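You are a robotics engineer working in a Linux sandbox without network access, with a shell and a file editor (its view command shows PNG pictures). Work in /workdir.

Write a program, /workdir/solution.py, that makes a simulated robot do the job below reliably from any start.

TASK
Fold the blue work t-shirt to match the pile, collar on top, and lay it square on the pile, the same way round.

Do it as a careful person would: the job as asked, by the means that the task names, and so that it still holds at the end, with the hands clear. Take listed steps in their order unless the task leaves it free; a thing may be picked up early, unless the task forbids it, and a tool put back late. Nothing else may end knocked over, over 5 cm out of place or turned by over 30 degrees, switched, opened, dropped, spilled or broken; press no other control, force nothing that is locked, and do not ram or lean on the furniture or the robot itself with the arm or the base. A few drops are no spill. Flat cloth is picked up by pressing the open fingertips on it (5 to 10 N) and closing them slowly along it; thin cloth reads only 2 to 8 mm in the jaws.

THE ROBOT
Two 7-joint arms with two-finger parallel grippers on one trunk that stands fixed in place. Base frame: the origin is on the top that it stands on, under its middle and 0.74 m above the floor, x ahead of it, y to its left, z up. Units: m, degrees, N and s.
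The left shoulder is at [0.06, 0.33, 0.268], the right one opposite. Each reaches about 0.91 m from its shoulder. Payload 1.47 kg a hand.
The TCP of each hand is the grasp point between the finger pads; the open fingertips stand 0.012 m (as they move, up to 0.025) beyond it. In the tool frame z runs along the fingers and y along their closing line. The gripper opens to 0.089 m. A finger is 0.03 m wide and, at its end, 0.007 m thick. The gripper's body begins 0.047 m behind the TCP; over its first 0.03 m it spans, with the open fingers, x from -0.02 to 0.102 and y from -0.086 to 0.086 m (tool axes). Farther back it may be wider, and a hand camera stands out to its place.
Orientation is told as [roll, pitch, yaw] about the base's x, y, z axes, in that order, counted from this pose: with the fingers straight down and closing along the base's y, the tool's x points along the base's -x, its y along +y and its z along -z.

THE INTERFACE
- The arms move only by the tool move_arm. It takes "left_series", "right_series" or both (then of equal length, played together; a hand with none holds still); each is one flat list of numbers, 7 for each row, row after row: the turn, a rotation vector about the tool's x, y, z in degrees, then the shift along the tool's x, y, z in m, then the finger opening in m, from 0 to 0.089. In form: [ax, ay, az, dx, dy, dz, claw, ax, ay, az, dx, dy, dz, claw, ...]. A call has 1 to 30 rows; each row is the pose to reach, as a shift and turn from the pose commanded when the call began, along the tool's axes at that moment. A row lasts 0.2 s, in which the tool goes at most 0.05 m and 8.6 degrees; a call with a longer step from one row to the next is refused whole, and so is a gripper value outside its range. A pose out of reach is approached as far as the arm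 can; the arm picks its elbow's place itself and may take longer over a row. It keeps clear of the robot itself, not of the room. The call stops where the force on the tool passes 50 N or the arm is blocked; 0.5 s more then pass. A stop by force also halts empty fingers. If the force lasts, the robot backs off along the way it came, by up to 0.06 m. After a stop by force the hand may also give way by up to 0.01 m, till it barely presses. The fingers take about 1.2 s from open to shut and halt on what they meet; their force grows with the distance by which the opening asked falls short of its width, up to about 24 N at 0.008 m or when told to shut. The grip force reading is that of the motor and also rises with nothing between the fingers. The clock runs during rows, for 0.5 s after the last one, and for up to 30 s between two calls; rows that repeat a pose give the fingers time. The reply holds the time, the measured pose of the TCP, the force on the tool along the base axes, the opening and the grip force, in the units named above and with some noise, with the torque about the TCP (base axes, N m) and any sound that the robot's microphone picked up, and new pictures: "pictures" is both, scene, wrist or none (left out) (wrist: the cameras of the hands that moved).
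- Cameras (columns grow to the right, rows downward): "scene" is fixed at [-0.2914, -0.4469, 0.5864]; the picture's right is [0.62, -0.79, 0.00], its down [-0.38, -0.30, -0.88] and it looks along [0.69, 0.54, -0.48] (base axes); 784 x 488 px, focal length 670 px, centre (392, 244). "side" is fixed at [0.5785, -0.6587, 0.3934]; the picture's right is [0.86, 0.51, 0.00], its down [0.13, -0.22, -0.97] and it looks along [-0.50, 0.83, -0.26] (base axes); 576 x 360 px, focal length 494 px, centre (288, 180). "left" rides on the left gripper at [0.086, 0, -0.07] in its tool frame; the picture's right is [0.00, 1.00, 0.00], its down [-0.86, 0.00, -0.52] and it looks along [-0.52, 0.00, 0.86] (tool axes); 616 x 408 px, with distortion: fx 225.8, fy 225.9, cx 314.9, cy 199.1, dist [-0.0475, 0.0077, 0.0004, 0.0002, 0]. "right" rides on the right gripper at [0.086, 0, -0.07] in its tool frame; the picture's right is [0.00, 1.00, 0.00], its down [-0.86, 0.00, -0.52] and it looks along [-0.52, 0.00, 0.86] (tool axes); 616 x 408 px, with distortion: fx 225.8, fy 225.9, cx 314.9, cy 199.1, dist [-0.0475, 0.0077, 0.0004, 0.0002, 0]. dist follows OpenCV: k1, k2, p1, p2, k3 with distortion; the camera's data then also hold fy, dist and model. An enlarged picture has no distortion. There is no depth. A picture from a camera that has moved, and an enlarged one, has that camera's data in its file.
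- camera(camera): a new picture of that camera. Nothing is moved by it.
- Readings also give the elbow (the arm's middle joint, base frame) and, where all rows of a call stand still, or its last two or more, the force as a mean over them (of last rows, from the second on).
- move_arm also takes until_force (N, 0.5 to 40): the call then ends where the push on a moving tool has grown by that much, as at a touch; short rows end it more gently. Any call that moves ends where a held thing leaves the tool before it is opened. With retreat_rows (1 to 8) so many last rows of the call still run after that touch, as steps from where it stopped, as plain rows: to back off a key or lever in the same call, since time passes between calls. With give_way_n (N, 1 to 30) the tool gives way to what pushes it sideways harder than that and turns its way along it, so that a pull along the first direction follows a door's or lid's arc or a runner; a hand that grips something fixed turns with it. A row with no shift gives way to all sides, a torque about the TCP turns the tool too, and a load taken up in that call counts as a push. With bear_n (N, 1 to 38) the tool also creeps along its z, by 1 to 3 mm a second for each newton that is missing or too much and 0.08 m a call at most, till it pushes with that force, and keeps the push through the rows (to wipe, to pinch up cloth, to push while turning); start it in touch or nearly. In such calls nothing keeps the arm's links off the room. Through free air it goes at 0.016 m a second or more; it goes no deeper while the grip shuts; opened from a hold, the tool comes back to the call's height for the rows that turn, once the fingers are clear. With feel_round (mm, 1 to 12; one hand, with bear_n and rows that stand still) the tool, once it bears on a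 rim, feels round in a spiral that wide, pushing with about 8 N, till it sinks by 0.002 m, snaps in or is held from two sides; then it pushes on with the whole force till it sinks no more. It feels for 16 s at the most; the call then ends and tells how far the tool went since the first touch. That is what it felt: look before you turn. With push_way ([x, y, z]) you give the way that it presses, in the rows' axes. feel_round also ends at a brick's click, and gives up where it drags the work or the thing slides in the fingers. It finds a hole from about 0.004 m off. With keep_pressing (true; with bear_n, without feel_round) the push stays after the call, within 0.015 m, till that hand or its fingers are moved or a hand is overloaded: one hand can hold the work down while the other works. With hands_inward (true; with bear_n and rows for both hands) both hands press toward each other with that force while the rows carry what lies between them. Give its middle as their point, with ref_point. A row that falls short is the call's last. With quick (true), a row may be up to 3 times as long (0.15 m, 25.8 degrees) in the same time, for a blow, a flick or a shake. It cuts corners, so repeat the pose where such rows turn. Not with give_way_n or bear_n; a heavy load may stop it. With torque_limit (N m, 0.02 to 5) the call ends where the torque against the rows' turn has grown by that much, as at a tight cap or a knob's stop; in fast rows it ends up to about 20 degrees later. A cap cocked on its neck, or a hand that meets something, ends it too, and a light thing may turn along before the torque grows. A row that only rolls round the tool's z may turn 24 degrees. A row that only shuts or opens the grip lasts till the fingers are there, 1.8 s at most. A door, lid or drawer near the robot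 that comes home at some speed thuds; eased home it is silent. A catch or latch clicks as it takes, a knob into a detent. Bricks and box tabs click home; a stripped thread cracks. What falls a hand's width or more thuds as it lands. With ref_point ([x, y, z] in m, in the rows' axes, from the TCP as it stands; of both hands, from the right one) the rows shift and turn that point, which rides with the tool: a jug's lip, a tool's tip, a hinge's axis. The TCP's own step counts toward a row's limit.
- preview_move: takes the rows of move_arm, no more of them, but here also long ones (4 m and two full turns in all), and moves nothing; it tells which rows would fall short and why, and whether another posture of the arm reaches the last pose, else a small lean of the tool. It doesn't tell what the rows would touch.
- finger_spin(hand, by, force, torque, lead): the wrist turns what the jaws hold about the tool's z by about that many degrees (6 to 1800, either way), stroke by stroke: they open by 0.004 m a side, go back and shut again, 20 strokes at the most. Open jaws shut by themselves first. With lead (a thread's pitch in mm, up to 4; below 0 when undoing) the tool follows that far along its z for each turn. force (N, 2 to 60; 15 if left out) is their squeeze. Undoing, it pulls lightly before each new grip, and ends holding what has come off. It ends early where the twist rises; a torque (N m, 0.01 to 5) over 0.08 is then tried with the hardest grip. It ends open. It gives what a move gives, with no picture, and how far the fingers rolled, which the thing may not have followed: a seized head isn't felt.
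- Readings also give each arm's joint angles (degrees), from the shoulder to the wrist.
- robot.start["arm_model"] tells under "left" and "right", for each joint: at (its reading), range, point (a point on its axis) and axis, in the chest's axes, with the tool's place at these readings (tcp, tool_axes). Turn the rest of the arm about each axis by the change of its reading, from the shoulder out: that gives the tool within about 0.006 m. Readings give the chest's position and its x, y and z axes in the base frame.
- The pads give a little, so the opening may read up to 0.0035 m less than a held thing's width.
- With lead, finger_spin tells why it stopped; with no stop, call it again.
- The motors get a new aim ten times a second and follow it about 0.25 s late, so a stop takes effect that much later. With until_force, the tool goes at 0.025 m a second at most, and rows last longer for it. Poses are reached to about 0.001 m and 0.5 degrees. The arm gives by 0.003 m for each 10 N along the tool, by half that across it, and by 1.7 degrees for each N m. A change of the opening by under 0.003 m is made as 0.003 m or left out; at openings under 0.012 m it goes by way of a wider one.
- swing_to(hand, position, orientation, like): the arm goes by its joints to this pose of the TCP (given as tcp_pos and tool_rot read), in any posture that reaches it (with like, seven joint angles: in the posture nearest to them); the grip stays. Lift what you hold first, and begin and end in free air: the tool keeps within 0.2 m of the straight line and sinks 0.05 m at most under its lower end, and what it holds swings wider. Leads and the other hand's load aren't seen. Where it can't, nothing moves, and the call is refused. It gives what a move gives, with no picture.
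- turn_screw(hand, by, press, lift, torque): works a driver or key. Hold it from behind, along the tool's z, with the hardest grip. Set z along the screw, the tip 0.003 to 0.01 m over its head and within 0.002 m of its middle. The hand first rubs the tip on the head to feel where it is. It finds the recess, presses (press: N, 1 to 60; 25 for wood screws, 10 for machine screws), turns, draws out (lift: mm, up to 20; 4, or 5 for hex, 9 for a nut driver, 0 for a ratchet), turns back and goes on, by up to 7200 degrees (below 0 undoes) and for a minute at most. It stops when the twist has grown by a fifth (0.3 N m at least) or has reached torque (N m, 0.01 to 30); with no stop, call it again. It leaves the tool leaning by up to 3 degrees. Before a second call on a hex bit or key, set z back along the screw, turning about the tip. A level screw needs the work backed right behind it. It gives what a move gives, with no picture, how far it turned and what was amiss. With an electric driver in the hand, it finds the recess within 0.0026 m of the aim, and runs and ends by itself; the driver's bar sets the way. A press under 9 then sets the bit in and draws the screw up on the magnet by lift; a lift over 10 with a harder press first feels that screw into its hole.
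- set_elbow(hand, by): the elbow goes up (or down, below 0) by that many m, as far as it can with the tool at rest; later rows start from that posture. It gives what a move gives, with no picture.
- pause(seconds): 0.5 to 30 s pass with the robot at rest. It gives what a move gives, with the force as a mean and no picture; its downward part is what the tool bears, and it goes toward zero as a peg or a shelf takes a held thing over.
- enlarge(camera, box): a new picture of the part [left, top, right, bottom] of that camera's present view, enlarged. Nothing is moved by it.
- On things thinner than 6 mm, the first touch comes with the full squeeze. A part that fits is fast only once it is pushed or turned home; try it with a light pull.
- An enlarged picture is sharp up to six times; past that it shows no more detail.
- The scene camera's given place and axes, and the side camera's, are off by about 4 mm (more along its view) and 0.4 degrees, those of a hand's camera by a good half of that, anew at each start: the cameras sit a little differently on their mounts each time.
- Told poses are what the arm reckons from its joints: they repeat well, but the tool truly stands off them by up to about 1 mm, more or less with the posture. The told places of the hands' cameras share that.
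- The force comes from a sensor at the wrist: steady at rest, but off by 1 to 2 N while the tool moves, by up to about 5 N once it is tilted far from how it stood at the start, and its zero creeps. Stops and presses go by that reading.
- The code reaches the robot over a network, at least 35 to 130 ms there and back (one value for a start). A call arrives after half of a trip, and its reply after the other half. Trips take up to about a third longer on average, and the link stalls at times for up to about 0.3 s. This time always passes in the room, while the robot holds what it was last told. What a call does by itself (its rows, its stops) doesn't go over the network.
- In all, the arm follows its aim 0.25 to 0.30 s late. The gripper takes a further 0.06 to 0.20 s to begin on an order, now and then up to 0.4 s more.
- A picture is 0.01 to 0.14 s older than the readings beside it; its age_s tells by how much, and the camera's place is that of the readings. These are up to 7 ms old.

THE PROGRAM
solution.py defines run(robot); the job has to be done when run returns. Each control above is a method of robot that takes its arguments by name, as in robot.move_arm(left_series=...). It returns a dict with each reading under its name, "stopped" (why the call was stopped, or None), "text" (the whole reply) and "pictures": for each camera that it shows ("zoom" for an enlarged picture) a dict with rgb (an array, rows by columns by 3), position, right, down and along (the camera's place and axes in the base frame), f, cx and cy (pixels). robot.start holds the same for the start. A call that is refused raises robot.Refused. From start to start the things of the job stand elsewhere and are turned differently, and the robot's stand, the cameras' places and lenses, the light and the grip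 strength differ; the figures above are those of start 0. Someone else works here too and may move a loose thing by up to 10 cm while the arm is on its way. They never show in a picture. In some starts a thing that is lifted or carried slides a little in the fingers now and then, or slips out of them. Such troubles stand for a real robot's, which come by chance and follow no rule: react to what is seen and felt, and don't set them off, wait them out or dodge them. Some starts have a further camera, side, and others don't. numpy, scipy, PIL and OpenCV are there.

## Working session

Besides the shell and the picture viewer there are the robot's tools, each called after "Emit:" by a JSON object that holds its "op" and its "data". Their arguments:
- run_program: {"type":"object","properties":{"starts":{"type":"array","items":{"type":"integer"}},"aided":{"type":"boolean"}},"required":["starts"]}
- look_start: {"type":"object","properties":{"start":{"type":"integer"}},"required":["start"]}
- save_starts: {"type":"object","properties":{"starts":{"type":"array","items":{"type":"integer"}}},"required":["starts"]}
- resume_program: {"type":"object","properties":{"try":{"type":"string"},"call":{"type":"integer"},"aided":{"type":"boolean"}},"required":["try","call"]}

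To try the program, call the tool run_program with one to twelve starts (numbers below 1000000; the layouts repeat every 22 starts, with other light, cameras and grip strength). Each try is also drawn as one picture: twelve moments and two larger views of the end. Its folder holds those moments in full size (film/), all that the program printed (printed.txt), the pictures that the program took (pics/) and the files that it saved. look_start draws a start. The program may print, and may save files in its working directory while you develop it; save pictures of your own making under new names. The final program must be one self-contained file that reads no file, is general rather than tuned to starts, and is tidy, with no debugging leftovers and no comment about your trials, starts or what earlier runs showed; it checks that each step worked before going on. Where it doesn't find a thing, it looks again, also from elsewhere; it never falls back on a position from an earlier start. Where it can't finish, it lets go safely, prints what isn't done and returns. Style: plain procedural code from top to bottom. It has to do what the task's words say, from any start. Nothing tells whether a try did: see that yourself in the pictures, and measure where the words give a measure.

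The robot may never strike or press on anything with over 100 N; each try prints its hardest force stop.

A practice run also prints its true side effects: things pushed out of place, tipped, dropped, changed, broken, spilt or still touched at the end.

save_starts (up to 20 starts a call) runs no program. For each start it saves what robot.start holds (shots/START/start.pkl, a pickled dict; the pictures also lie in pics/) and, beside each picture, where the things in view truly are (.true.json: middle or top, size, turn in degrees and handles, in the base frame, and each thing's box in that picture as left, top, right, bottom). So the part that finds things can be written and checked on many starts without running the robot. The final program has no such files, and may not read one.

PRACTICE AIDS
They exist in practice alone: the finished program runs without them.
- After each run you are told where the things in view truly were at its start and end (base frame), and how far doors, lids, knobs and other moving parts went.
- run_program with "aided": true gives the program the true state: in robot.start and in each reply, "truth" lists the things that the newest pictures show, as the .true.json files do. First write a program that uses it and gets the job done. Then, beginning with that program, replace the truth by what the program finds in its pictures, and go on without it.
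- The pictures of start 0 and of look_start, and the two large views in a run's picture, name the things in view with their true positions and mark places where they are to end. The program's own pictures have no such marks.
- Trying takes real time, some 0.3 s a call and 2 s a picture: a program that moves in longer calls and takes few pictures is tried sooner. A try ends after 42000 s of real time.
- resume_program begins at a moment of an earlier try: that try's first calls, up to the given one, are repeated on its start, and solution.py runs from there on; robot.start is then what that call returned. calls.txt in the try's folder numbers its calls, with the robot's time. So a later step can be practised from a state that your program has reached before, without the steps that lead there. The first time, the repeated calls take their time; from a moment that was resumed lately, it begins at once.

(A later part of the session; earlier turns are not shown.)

View /workdir/view/b.jpg

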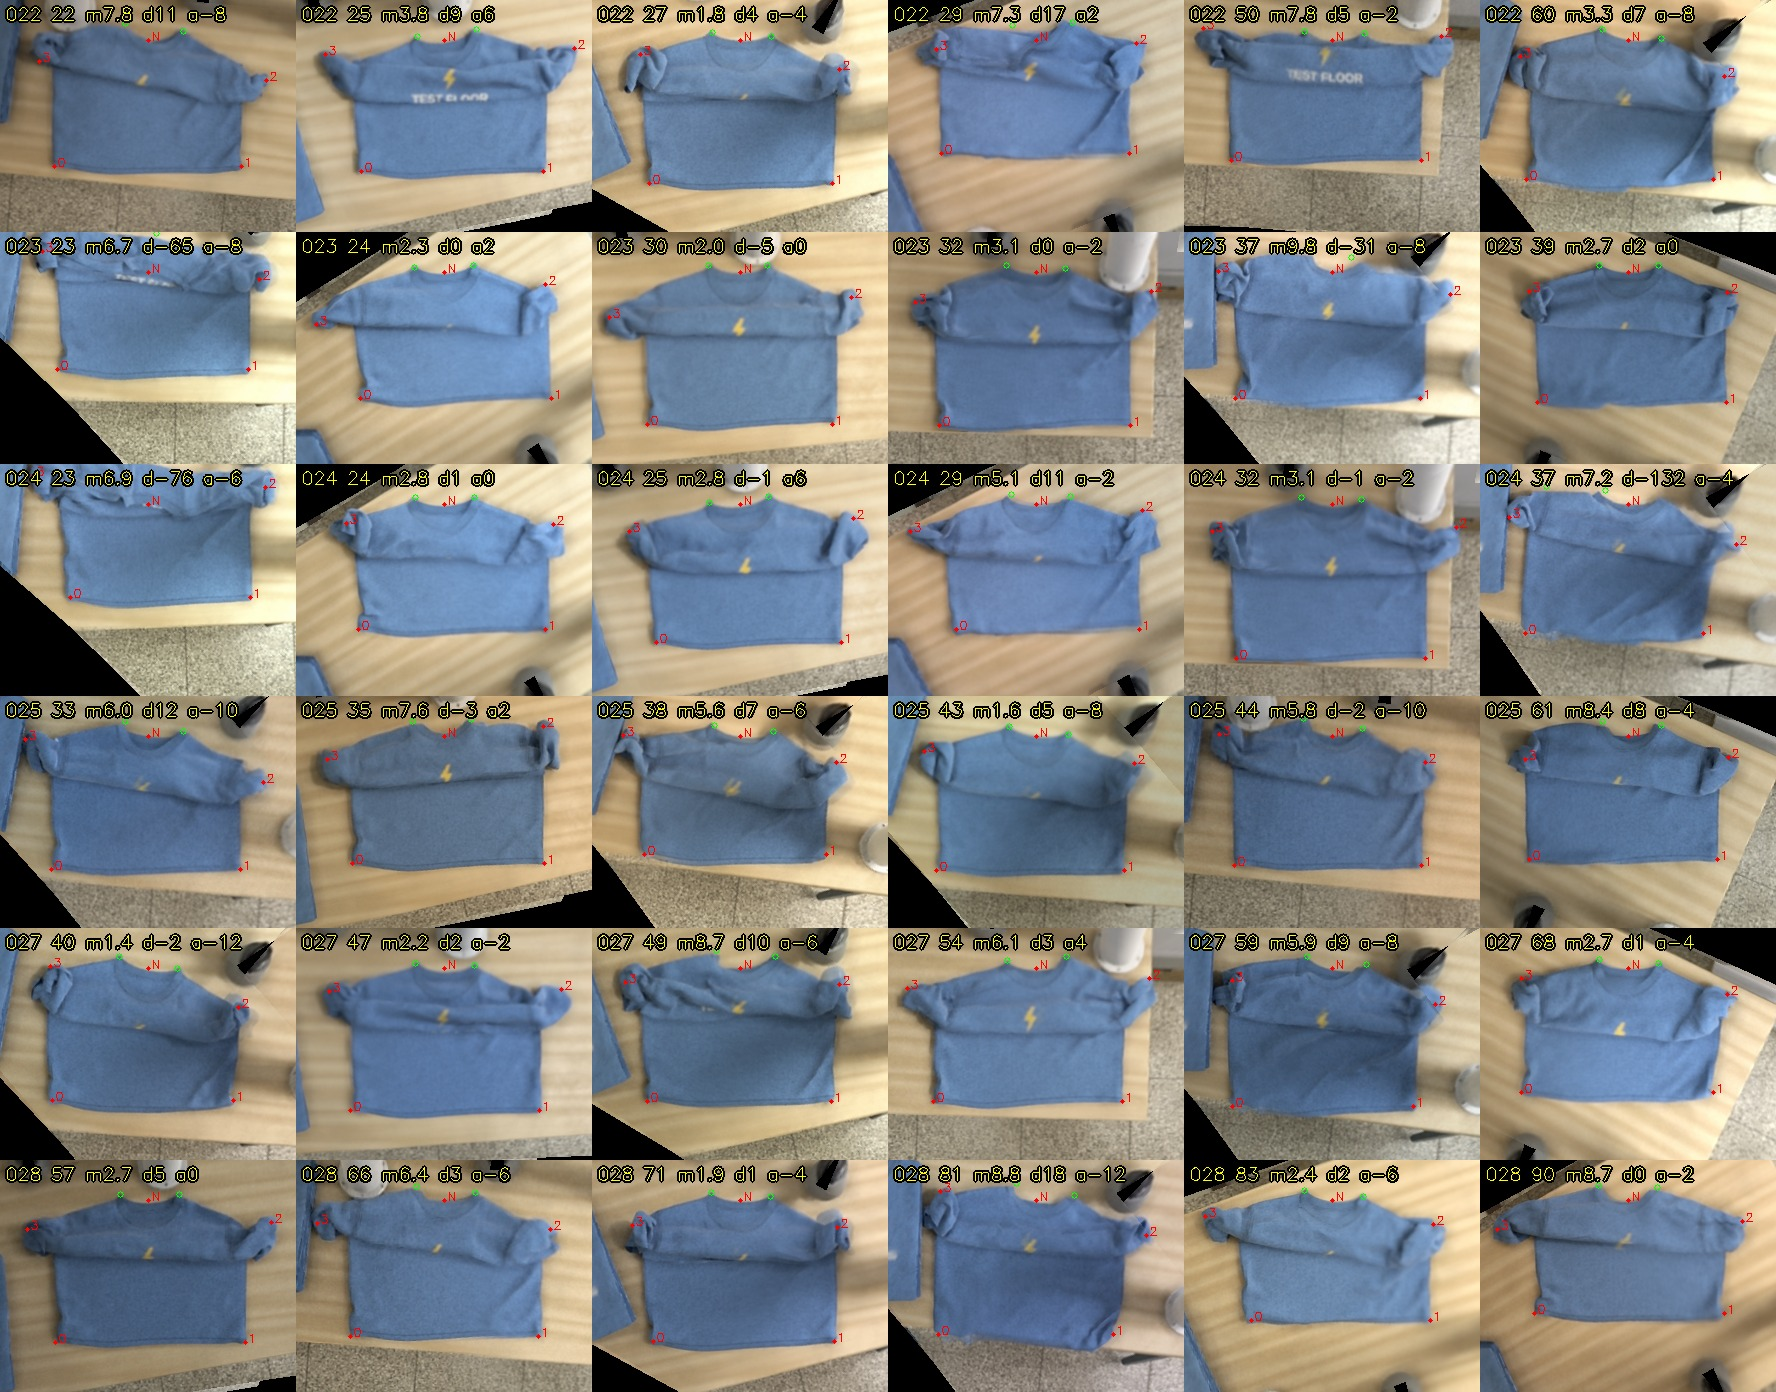

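```bash
cd /workdir && wc -l src/*.py && cat src/a_head.py src/b_plan.py src/c_move.py
```

```text
   88 src/a_head.py
  206 src/b_plan.py
  138 src/c_move.py
  167 src/d_see.py
  216 src/e_route.py
  270 src/f_steps.py
 1085 total
"""Fold the t-shirt like those on the pile and lay it on top of them.

The shirt is handled four times, each time with both hands:
1. It is hung from its sleeves and laid down so that the hem lies open.
2. It is hung from the hem and laid down front up, with the shoulders flat.
3. It is hung from one side fold and laid down over the other: a strip as wide as the pile.
4. The strip is hung from its middle, which halves it, and is laid on the pile, collar first.

Places are in the base frame, in m and degrees. Pairs are in the order left hand, right hand.
"""
import itertools
import re

import cv2
import numpy as np
from scipy import ndimage, sparse
from scipy.linalg import block_diag
from scipy.spatial.transform import Rotation, Slerp

HANDS = ("left", "right")
WIDE_OPEN = 0.089
FINGERTIP = 0.0246

SHIRT_LENGTH = 0.685
SHIRT_WIDTH = 0.48
FOLDED = np.array([0.35, 0.275])
LETTERING_BEHIND = 0.072
PILE_HEIGHT = 0.06
TABLE = np.array([1.2, 0.7])

# Maps of the workplace, as seen from above, have a value for each of these places.
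CELL = 0.002
GRID = np.stack(np.meshgrid(np.arange(-0.5, 1.1, CELL), np.arange(-1.0, 1.0, CELL), indexing="ij"), -1)

# What the program knows: the robot, its last reply, its arms, the table and the pile.
KNOWN = {}
RANDOM = np.random.default_rng(0)


class Setback(Exception):
    """A step did not work."""


# ---------------------------------------------------------------- plane geometry

def heading(angle):
    return np.stack([np.cos(np.radians(angle)), np.sin(np.radians(angle))], -1)


def bearing(vector):
    return np.degrees(np.arctan2(vector[..., 1], vector[..., 0]))


def wrapped(angle):
    return (angle + 180) % 360 - 180


def from_frame(frame, points):
    """Table places of points given as (ahead, leftward) in a frame (x, y, angle)."""
    frame, points = np.asarray(frame, float), np.asarray(points, float)
    return (frame[..., :2] + points[..., :1] * heading(frame[..., 2])
            + points[..., 1:2] * heading(frame[..., 2] + 90))


def to_frame(frame, points):
    return (np.asarray(points)[..., :2] - frame[:2]) @ heading(frame[2] + np.array([0, 90])).T


def moved(frame, point, turn=0.0):
    return np.array([*from_frame(frame, point), frame[2] + turn])


def mirrored(points):
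    return np.array([(ahead, sign * aside) for ahead, aside in points for sign in (1, -1)])


def outside(frame, size, points):
    """How far points lie outside a rectangle about a frame; below zero inside it."""
    over = np.abs(to_frame(frame, points)) - size / 2
    return np.linalg.norm(np.maximum(over, 0), axis=-1) + np.minimum(over.max(-1), 0)


def looked_up(values, points):
    """The values of a map at some points."""
    cells = (points[..., :2] - GRID[0, 0]) / CELL
    return ndimage.map_coordinates(values, np.moveaxis(cells, -1, 0), order=1, mode="nearest")


# ---------------------------------------------------------------- planning for the arms

# The robot as balls. Those of the left arm: the joint they ride on, their place from it
# with all joints at zero, and their radius. The right arm is its mirror image.
ARM_BALLS = np.array([
    [0, .005, .012, 0, .057], [1, 0, -.07, 0, .064], [1, .005, -.07, .1, .064], [1, 0, 0, .11, .053],
    [1, 0, 0, .19, .05], [2, .047, -.028, 0, .055], [3, 0, .072, -.005, .056], [3, -.071, .062, .076, .057],
    [3, -.08, 0, .08, .055], [3, -.075, 0, .15, .051], [4, 0, .01, -.13, .042], [4, 0, .053, -.07, .036],
    [4, 0, .048, 0, .047], [5, 0, -.013, 0, .047], [5, -.076, 0, -.005, .045], [5, -.076, 0, .06, .045],
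    [6, 0, 0, .035, .05], [6, 0, .035, .087, .03], [6, 0, -.035, .087, .03], [6, -.05, 0, .03, .015],
    [6, -.088, 0, .075, .022], [6, .045, 0, .045, .027], [6, 0, 0, .14, .02]])
RIDES_ON, RADII = ARM_BALLS[:, 0].astype(int), ARM_BALLS[:, 4]
STAND_BALLS = np.array([[.06, y, z, .062] for y in (.33, -.33) for z in (.03, .1, .17)]
                       + [[0, 0, .04, .055], [.05, 0, .1, .04], [-.05, 0, .1, .055]]
                       + [[.018 - .24 * z, 0, z, .027] for z in np.arange(.16, .85, .05)]
                       + [[-.18, y, .85, .05] for y in (.045, -.045)])
MARGIN = 0.018

# How firmly an aim holds a hand to its place, to level fingertips, to its twist, to its lean
# and to its distance from the other hand.
EXACT = (300, 60, 60, 60, 0)
PASSING = (300, 0, 0, 30, 0)
PINCHING = (500, 60, 30, 4, 0)
PLUCKING = (300, 60, 1.5, 3, 0)
LAYING = (200, 3, 6, 1, 500)
CARRYING = (50, 1, 3.5, 0.7, 500)
LEAVING = (30, 1, 2, 0.7, 0)


def aim(tip, facing, firmness, lean=0.0):
    """A hand's aim: its fingertips' place, the bearing of its camera side and its lean that way."""
    return np.array([*tip, facing, lean, *firmness], float)


def aimed_axes(aims):
    turns = np.stack([aims[..., 3], -aims[..., 4]], -1).reshape(-1, 2)
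    axes = Rotation.from_euler("ZY", turns, degrees=True).as_matrix() * [1, -1, -1]
    return axes.reshape(aims.shape[:-1] + (3, 3))


def arm_chain(side, angles):
    """Joint places, the links' turns, fingertip and tool axes of one arm for rows of joint angles."""
    model = KNOWN["arms"][side]
    turn, shift = np.tile(np.eye(3), (len(angles), 1, 1)), KNOWN["chest"]
    places, turns = [], []
    for axis, point, change in zip(model["axis"], model["point"], (angles - model["at"]).T):
        places.append(turn @ point + shift)
        turn = turn @ Rotation.from_rotvec(np.outer(change, axis), degrees=True).as_matrix()
        turns.append(turn)
        shift = places[-1] - turn @ point
    tool = turn @ model["tool_axes"].T
    return np.stack(places, 1), np.stack(turns, 1), turn @ model["tcp"] + shift + FINGERTIP * tool[:, :, 2], tool


def held_point(tip, tool):
    """Held cloth hangs from a place a little behind the tips of leaning fingers, toward their upper edge."""
    return tip + np.concatenate([-0.014 * tool[..., :2, 2], 0.005 * tool[..., 2:, 0] ** 2], -1)


def overlap(balls, radii, others, other_radii):
    """How deep each ball lies in the others."""
    squares = ((balls ** 2).sum(-1)[..., None] + (others ** 2).sum(-1)[..., None, :]
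               - 2 * balls @ np.swapaxes(others, -1, -2))
    depths = np.maximum(radii[:, None] + other_radii - np.sqrt(np.abs(squares)), 0)
    return np.sqrt(np.einsum("...i,...i", depths, depths))


def faults(postures, aims, caution):
    """All that is amiss with each posture of both arms: missed aims, joint limits and lack of room.

    The caution tells how many times the usual margin is kept.
    """
    wanted, margin = aimed_axes(aims), caution * MARGIN
    terms, both, tips = [], [], []
    for side in (0, 1):
        angles, firmness = postures[:, side], aims[:, side, 5:]
        places, turns, tip, tool = arm_chain(side, angles)
        tip, askew = held_point(tip, tool), tool - wanted[:, side]
        terms += [firmness[:, :1] * (tip - aims[:, side, :3]), firmness[:, 1:2] * askew[:, 2:, 1],
                  firmness[:, 2:3] * askew[:, :2, 1], firmness[:, 3:4] * askew[:, :, 2]]
        low, high = KNOWN["arms"][side]["range"].T + min(caution, 1) * np.array([[8, 8, 8, 38, 8, 8, 8], [-8] * 7])
        terms += [0.5 * (angles - np.clip(angles, low, high)), 0.004 * min(caution, 1) * angles[:, [2, 4]]]
        balls = places[:, RIDES_ON] + np.einsum("nbij,bj->nbi", turns[:, RIDES_ON], KNOWN["arms"][side]["balls"])
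        off_pile = np.hypot(np.maximum(outside(KNOWN["pile"], FOLDED + 0.03, balls), 0),
                            np.maximum(balls[..., 2] - PILE_HEIGHT, 0))
        terms += [100 * np.maximum(RADII + 0.8 * margin - np.minimum(balls[..., 2], off_pile), 0),
                  170 * np.maximum(RADII[4:] + margin - looked_up(KNOWN["space"], balls[:, 4:]), 0),
                  130 * overlap(balls[:, 4:], RADII[4:] + 1.4 * margin, STAND_BALLS[:, :3], STAND_BALLS[:, 3]),
                  150 * overlap(balls[:, 11:], RADII[11:] + min(margin, MARGIN), balls[:, :5], RADII[:5])]
        both.append(balls)
        tips.append(tip)
    stretch = np.linalg.norm(tips[0] - tips[1], axis=1) - np.linalg.norm(aims[:, 0, :3] - aims[:, 1, :3], axis=1)
    padded = RADII + margin * np.where(RIDES_ON < 6, 0.8, 0.5)
    return np.concatenate(terms + [(aims[:, :, 9].min(1) * stretch)[:, None], 130 * overlap(both[0], padded, both[1], padded)], 1)


def effects(side, angles):
    """How each joint of an arm shifts the fingertip and turns the tool, for rows of joint angles."""
    places, turns, tip, _ = arm_chain(side, angles)
    axes = np.einsum("nkij,kj->nki", turns, KNOWN["arms"][side]["axis"])
    return np.concatenate([np.cross(axes, tip[:, None] - places), axes], 2)


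def step_weights(postures, stiffness):
    """The cost of the steps between postures, as a quadratic form.

    Rows move an arm by the least change of its joints, so a step that swings the elbow about a
    resting tool cannot be had and weighs heavily.
    """
    count = len(postures) - 1
    blocks = np.zeros((count, 2, 7, count, 2, 7))
    for side in (0, 1):
        for step, idle in enumerate(np.linalg.svd(effects(side, halved(postures)[1::2, side]))[0][:, :, 6]):
            blocks[step, side, :, step, side] = stiffness[0] * np.eye(7) + stiffness[1] * np.outer(idle, idle)
    steps = np.kron(np.diff(np.eye(count + 1), axis=0), np.eye(14))
    return steps.T @ blocks.reshape(14 * count, -1) @ steps


def halved(run):
    """A run of aims or postures with a further one in the middle of each step."""
    return np.insert(run, range(1, len(run)), (run[1:] + run[:-1]) / 2, 0)


def solve(aims, postures, rounds=25, movable=True, stiffness=(4e-4, 0.06), caution=1):
    """Improve a run of postures toward a run of aims by damped least squares; gives cost and postures.

    Halfway between two postures only the room counts.
    """
    def cost_of(run):
        return (faults(halved(run), aims, caution) ** 2).sum() + run.ravel() @ weights @ run.ravel()

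    count, damping = len(aims), 0.03
    aims = np.insert(aims, range(1, count), 0, 0)
    halving = sparse.kron(halved(np.eye(count)), sparse.eye(14), "csr")
    free = np.repeat(np.broadcast_to(movable, (count, 2)), 7)
    nudges = 0.01 * np.eye(15)[:, 1:].reshape(15, 2, 7)
    for _ in range(rounds):
        weights = step_weights(postures, stiffness)
        nudged = (halved(postures)[:, None] + nudges).reshape(-1, 2, 7)
        terms = faults(nudged, np.repeat(aims, 15, 0), caution).reshape(len(aims), 15, -1)
        slopes = (terms[:, 1:] - terms[:, :1]) / 0.01
        gradient = halving.T @ (slopes @ terms[:, 0, :, None]).ravel() + weights @ postures.ravel()
        curvature = halving.T @ block_diag(*(slopes @ slopes.transpose(0, 2, 1))) @ halving + weights
        curvature = curvature[np.ix_(free, free)]
        cost = cost_of(postures)
        while damping < 1e3:
            better = postures.copy()
            better.ravel()[free] -= np.linalg.solve(curvature + damping * np.eye(free.sum()), gradient[free])
            if cost_of(better) < cost:
                postures, damping = better, damping / 3
                break
            damping *= 5
        else:
            break
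    return cost_of(postures), postures


def first_guess(aims):
    """Postures near the aims, with each elbow straight above its arm."""
    bends = np.array(list(itertools.product(range(-100, 100, 8), range(36, 174, 8), range(-10, 170, 8))))
    samples = np.zeros((len(bends), 7))
    samples[:, [1, 3, 5]] = bends
    postures = np.zeros((len(aims), 2, 7))
    for side in (0, 1):
        places, _, tip, tool = arm_chain(side, samples)
        way = aims[:, side, :2] - places[0, 0, :2]
        misses = np.hypot(tip[:, 0] - places[0, 0, 0] - np.linalg.norm(way, axis=1)[:, None], tip[:, 2] - aims[:, side, 2:3])
        misses += np.maximum(0.15 - np.hypot(places[:, 4, 0] - places[0, 0, 0], np.maximum(places[:, 4, 2] - 0.3, 0)), 0)
        postures[:, side] = samples[np.argmin(12 * misses + np.abs(tool[:, 0, 2] - 0.15) + tool[:, 2, 2], 1)]
        sense = KNOWN["arms"][side]["axis"][0, 2]
        postures[:, side, 0] = sense * bearing(way)
        postures[:, side, 6] = np.clip(sense * np.unwrap(wrapped(bearing(way) - aims[:, side, 3]), period=360), -165, 165)
    return postures


def tracked(aims, posture):
    """Postures for a run of aims, each found from the one before, and the first from a posture near it."""
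    run = [solve(aims[[0, 0]], np.array([posture] * 2), 6)[1][0]]
    for step in zip(aims, aims[1:]):
        run.append(solve(np.array(step), np.array([run[-1]] * 2), 4, [[False], [True]])[1][1])
    return np.array(run)


def as_followed(run):
    """The postures, four to a step, that the arms take when rows lead the hands through the poses of a run."""
    marks = np.arange(len(run))
    rows = halved(halved(marks * 1.0))
    taken = np.repeat(run[:1], len(rows), 0)
    for side in (0, 1):
        _, _, tips, tools = arm_chain(side, run[:, side])
        tips, tools = halved(halved(tips)), Slerp(marks, Rotation.from_matrix(tools))(rows).as_matrix()
        angles = run[:1, side]
        for row in range(1, len(rows)):
            _, _, tip, tool = arm_chain(side, angles)
            step = np.r_[tips[row] - tip[0], Rotation.from_matrix(tools[row] @ tool[0].T).as_rotvec()]
            effect = effects(side, angles)[0]
            angles = angles + np.degrees(effect @ np.linalg.solve(effect.T @ effect + 1e-4 * np.eye(6), step))
            taken[row, side] = angles
    return taken


def crowding(postures, caution):
    """The worst lack of room in any of some postures."""
    return (faults(postures, np.zeros((len(postures), 2, 10)), caution) ** 2).sum(1).max()


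# ---------------------------------------------------------------- moving

def call(control, **arguments):
    """Use a control of the robot and keep its readings."""
    reply = getattr(KNOWN["robot"], control)(**arguments)
    if "left_tcp_pos" in reply:
        KNOWN["reply"] = reply
    return reply


def readings(name):
    return np.array([KNOWN["reply"][f"{hand}_{name}"] for hand in HANDS], float)


def pose_now(side):
    """The TCP and the tool's axes as last read."""
    return (readings("tcp_pos")[side],
            Rotation.from_euler("xyz", readings("tool_rot")[side], degrees=True).as_matrix() * [-1, 1, -1])


def tips_now():
    return np.array([place + FINGERTIP * axes[:, 2] for place, axes in map(pose_now, (0, 1))])


def tips_of(postures):
    return np.stack([arm_chain(side, postures[:, side])[2] for side in (0, 1)], 1)


def rows_through(postures, pace, turn):
    """The series that lead the hands through the poses of a run of postures, in rows of that size at most."""
    shifts, turns = [], []
    for side in (0, 1):
        place, axes = pose_now(side)
        _, _, tips, tools = arm_chain(side, postures[:, side])
        shifts.append(np.r_[[np.zeros(3)], (tips - FINGERTIP * tools[:, :, 2] - place) @ axes])
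        turns.append(Rotation.from_matrix(np.r_[[np.eye(3)], axes.T @ tools]))
    sizes = [np.linalg.norm(np.diff(shift, axis=0), axis=1) / pace for shift in shifts]
    sizes += [np.degrees((each[:-1].inv() * each[1:]).magnitude()) / turn for each in turns]
    marks = np.r_[0, np.cumsum(np.max(sizes, 0) // 1 + 1)]
    rows = np.arange(1, marks[-1] + 1)
    return {f"{hand}_series": np.column_stack(
        [Slerp(marks, each)(rows).as_rotvec(degrees=True), *[np.interp(rows, marks, axis) for axis in shift.T],
         np.full(len(rows), KNOWN["jaws"])]).ravel().tolist() for hand, shift, each in zip(HANDS, shifts, turns)}


def follow(postures, pace=0.04):
    """Move the hands through a run of postures, in as few calls as will do."""
    while len(postures):
        for count in range(len(postures), 0, -1):
            series = rows_through(postures[:count], pace, 8.2)
            if all(len(rows) <= 30 * 7 for rows in series.values()):
                break
        stopped = call("move_arm", **series)["stopped"]
        if stopped and "held thing" in stopped and KNOWN["plan"] is None:
            continue
        if stopped:
            raise Setback(f"a move was stopped: {stopped}")
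        if np.linalg.norm(tips_of(postures)[count - 1] - tips_now(), axis=1).max() > 0.025:
            raise Setback("a move fell short")
        postures = postures[count:]


def shortfall(postures):
    """By how much the robot says it would miss the poses of a run of postures."""
    text = call("preview_move", **rows_through(postures, np.inf, np.inf))["text"]
    return max(map(float, re.findall(r"short by (\d+\.?\d*) m", text)), default=0.0)


def set_jaws(openings, **options):
    """Run the jaws through some openings while the hands stand still."""
    rows = [number for opening in openings for number in (0, 0, 0, 0, 0, 0, float(opening))]
    KNOWN["jaws"] = float(openings[-1])
    call("move_arm", left_series=rows, right_series=rows, **options)


def swing(posture):
    """Swing the arms, one after the other, to a posture in free air."""
    for side in (1, 0):
        if np.abs(readings("joint angles") - posture)[side].max() < 4:
            continue
        _, _, tip, tool = arm_chain(side, posture[None, side])
        turn = Rotation.from_matrix(tool[0] * [-1, 1, -1]).as_euler("xyz", degrees=True)
        stopped = call("swing_to", hand=HANDS[side], position=(tip[0] - FINGERTIP * tool[0, :, 2]).tolist(),
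                       orientation=turn.tolist(), like=posture[side].tolist())["stopped"]
        if stopped:
            raise Setback(f"a swing was stopped: {stopped}")


def rest_aims(lean=5.0, outward=0.0):
    """Aims high over the table, from where the hands' cameras overlook it."""
    return np.array([aim((0.365 + 0.003 * lean, 0.24 * sign, 0.525), outward * sign, EXACT, lean) for sign in (1, -1)])


def posture_for(aims):
    aims = np.array([aims, aims])
    return solve(aims, first_guess(aims))[1][0]


def way_up(posture, steps=8):
    """A run of postures by which rows lead from a posture to the resting places, however the hands face there."""
    aims = np.zeros((steps + 1, 2, 10))
    aims[-1] = [aim(each[:3], 0, PASSING) for each in rest_aims()]
    straight = np.linspace(posture, posture_for(rest_aims()), steps + 1)
    straight[..., 6] = posture[:, 6]
    return solve(aims, straight, 30, np.arange(steps + 1)[:, None] > 0, (2e-3, 1.0), 2)[1]


def withdraw():
    """Take both hands, open, to their resting places, unless they are there."""
    KNOWN["jaws"] = WIDE_OPEN
    if np.linalg.norm(readings("tcp_pos") - rest_aims()[:, :3], axis=1).max() > 0.1:
        follow(way_up(readings("joint angles"))[1:])


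def set_out(posture):
    """Go to a posture by way of the resting places, where elbows and wrists are swung to suit it."""
    withdraw()
    run = way_up(posture)[::-1]
    swing(run[0])
    follow(run[1:])


def hand_pictures(sides=(0, 1)):
    return [call("camera", camera=HANDS[side])["pictures"][HANDS[side]] for side in sides]


def pinch(opening):
    """Press the open fingertips on the cloth and shut them slowly along it."""
    closing = np.linspace(opening, 0, int(opening / 0.014) + 2)
    set_jaws([opening, opening, *closing], bear_n=8.0)


def check_grip(least):
    for hand, width in zip(HANDS, readings("gripper_width")):
        if width < least:
            raise Setback(f"the {hand} hand does not hold the cloth")
```

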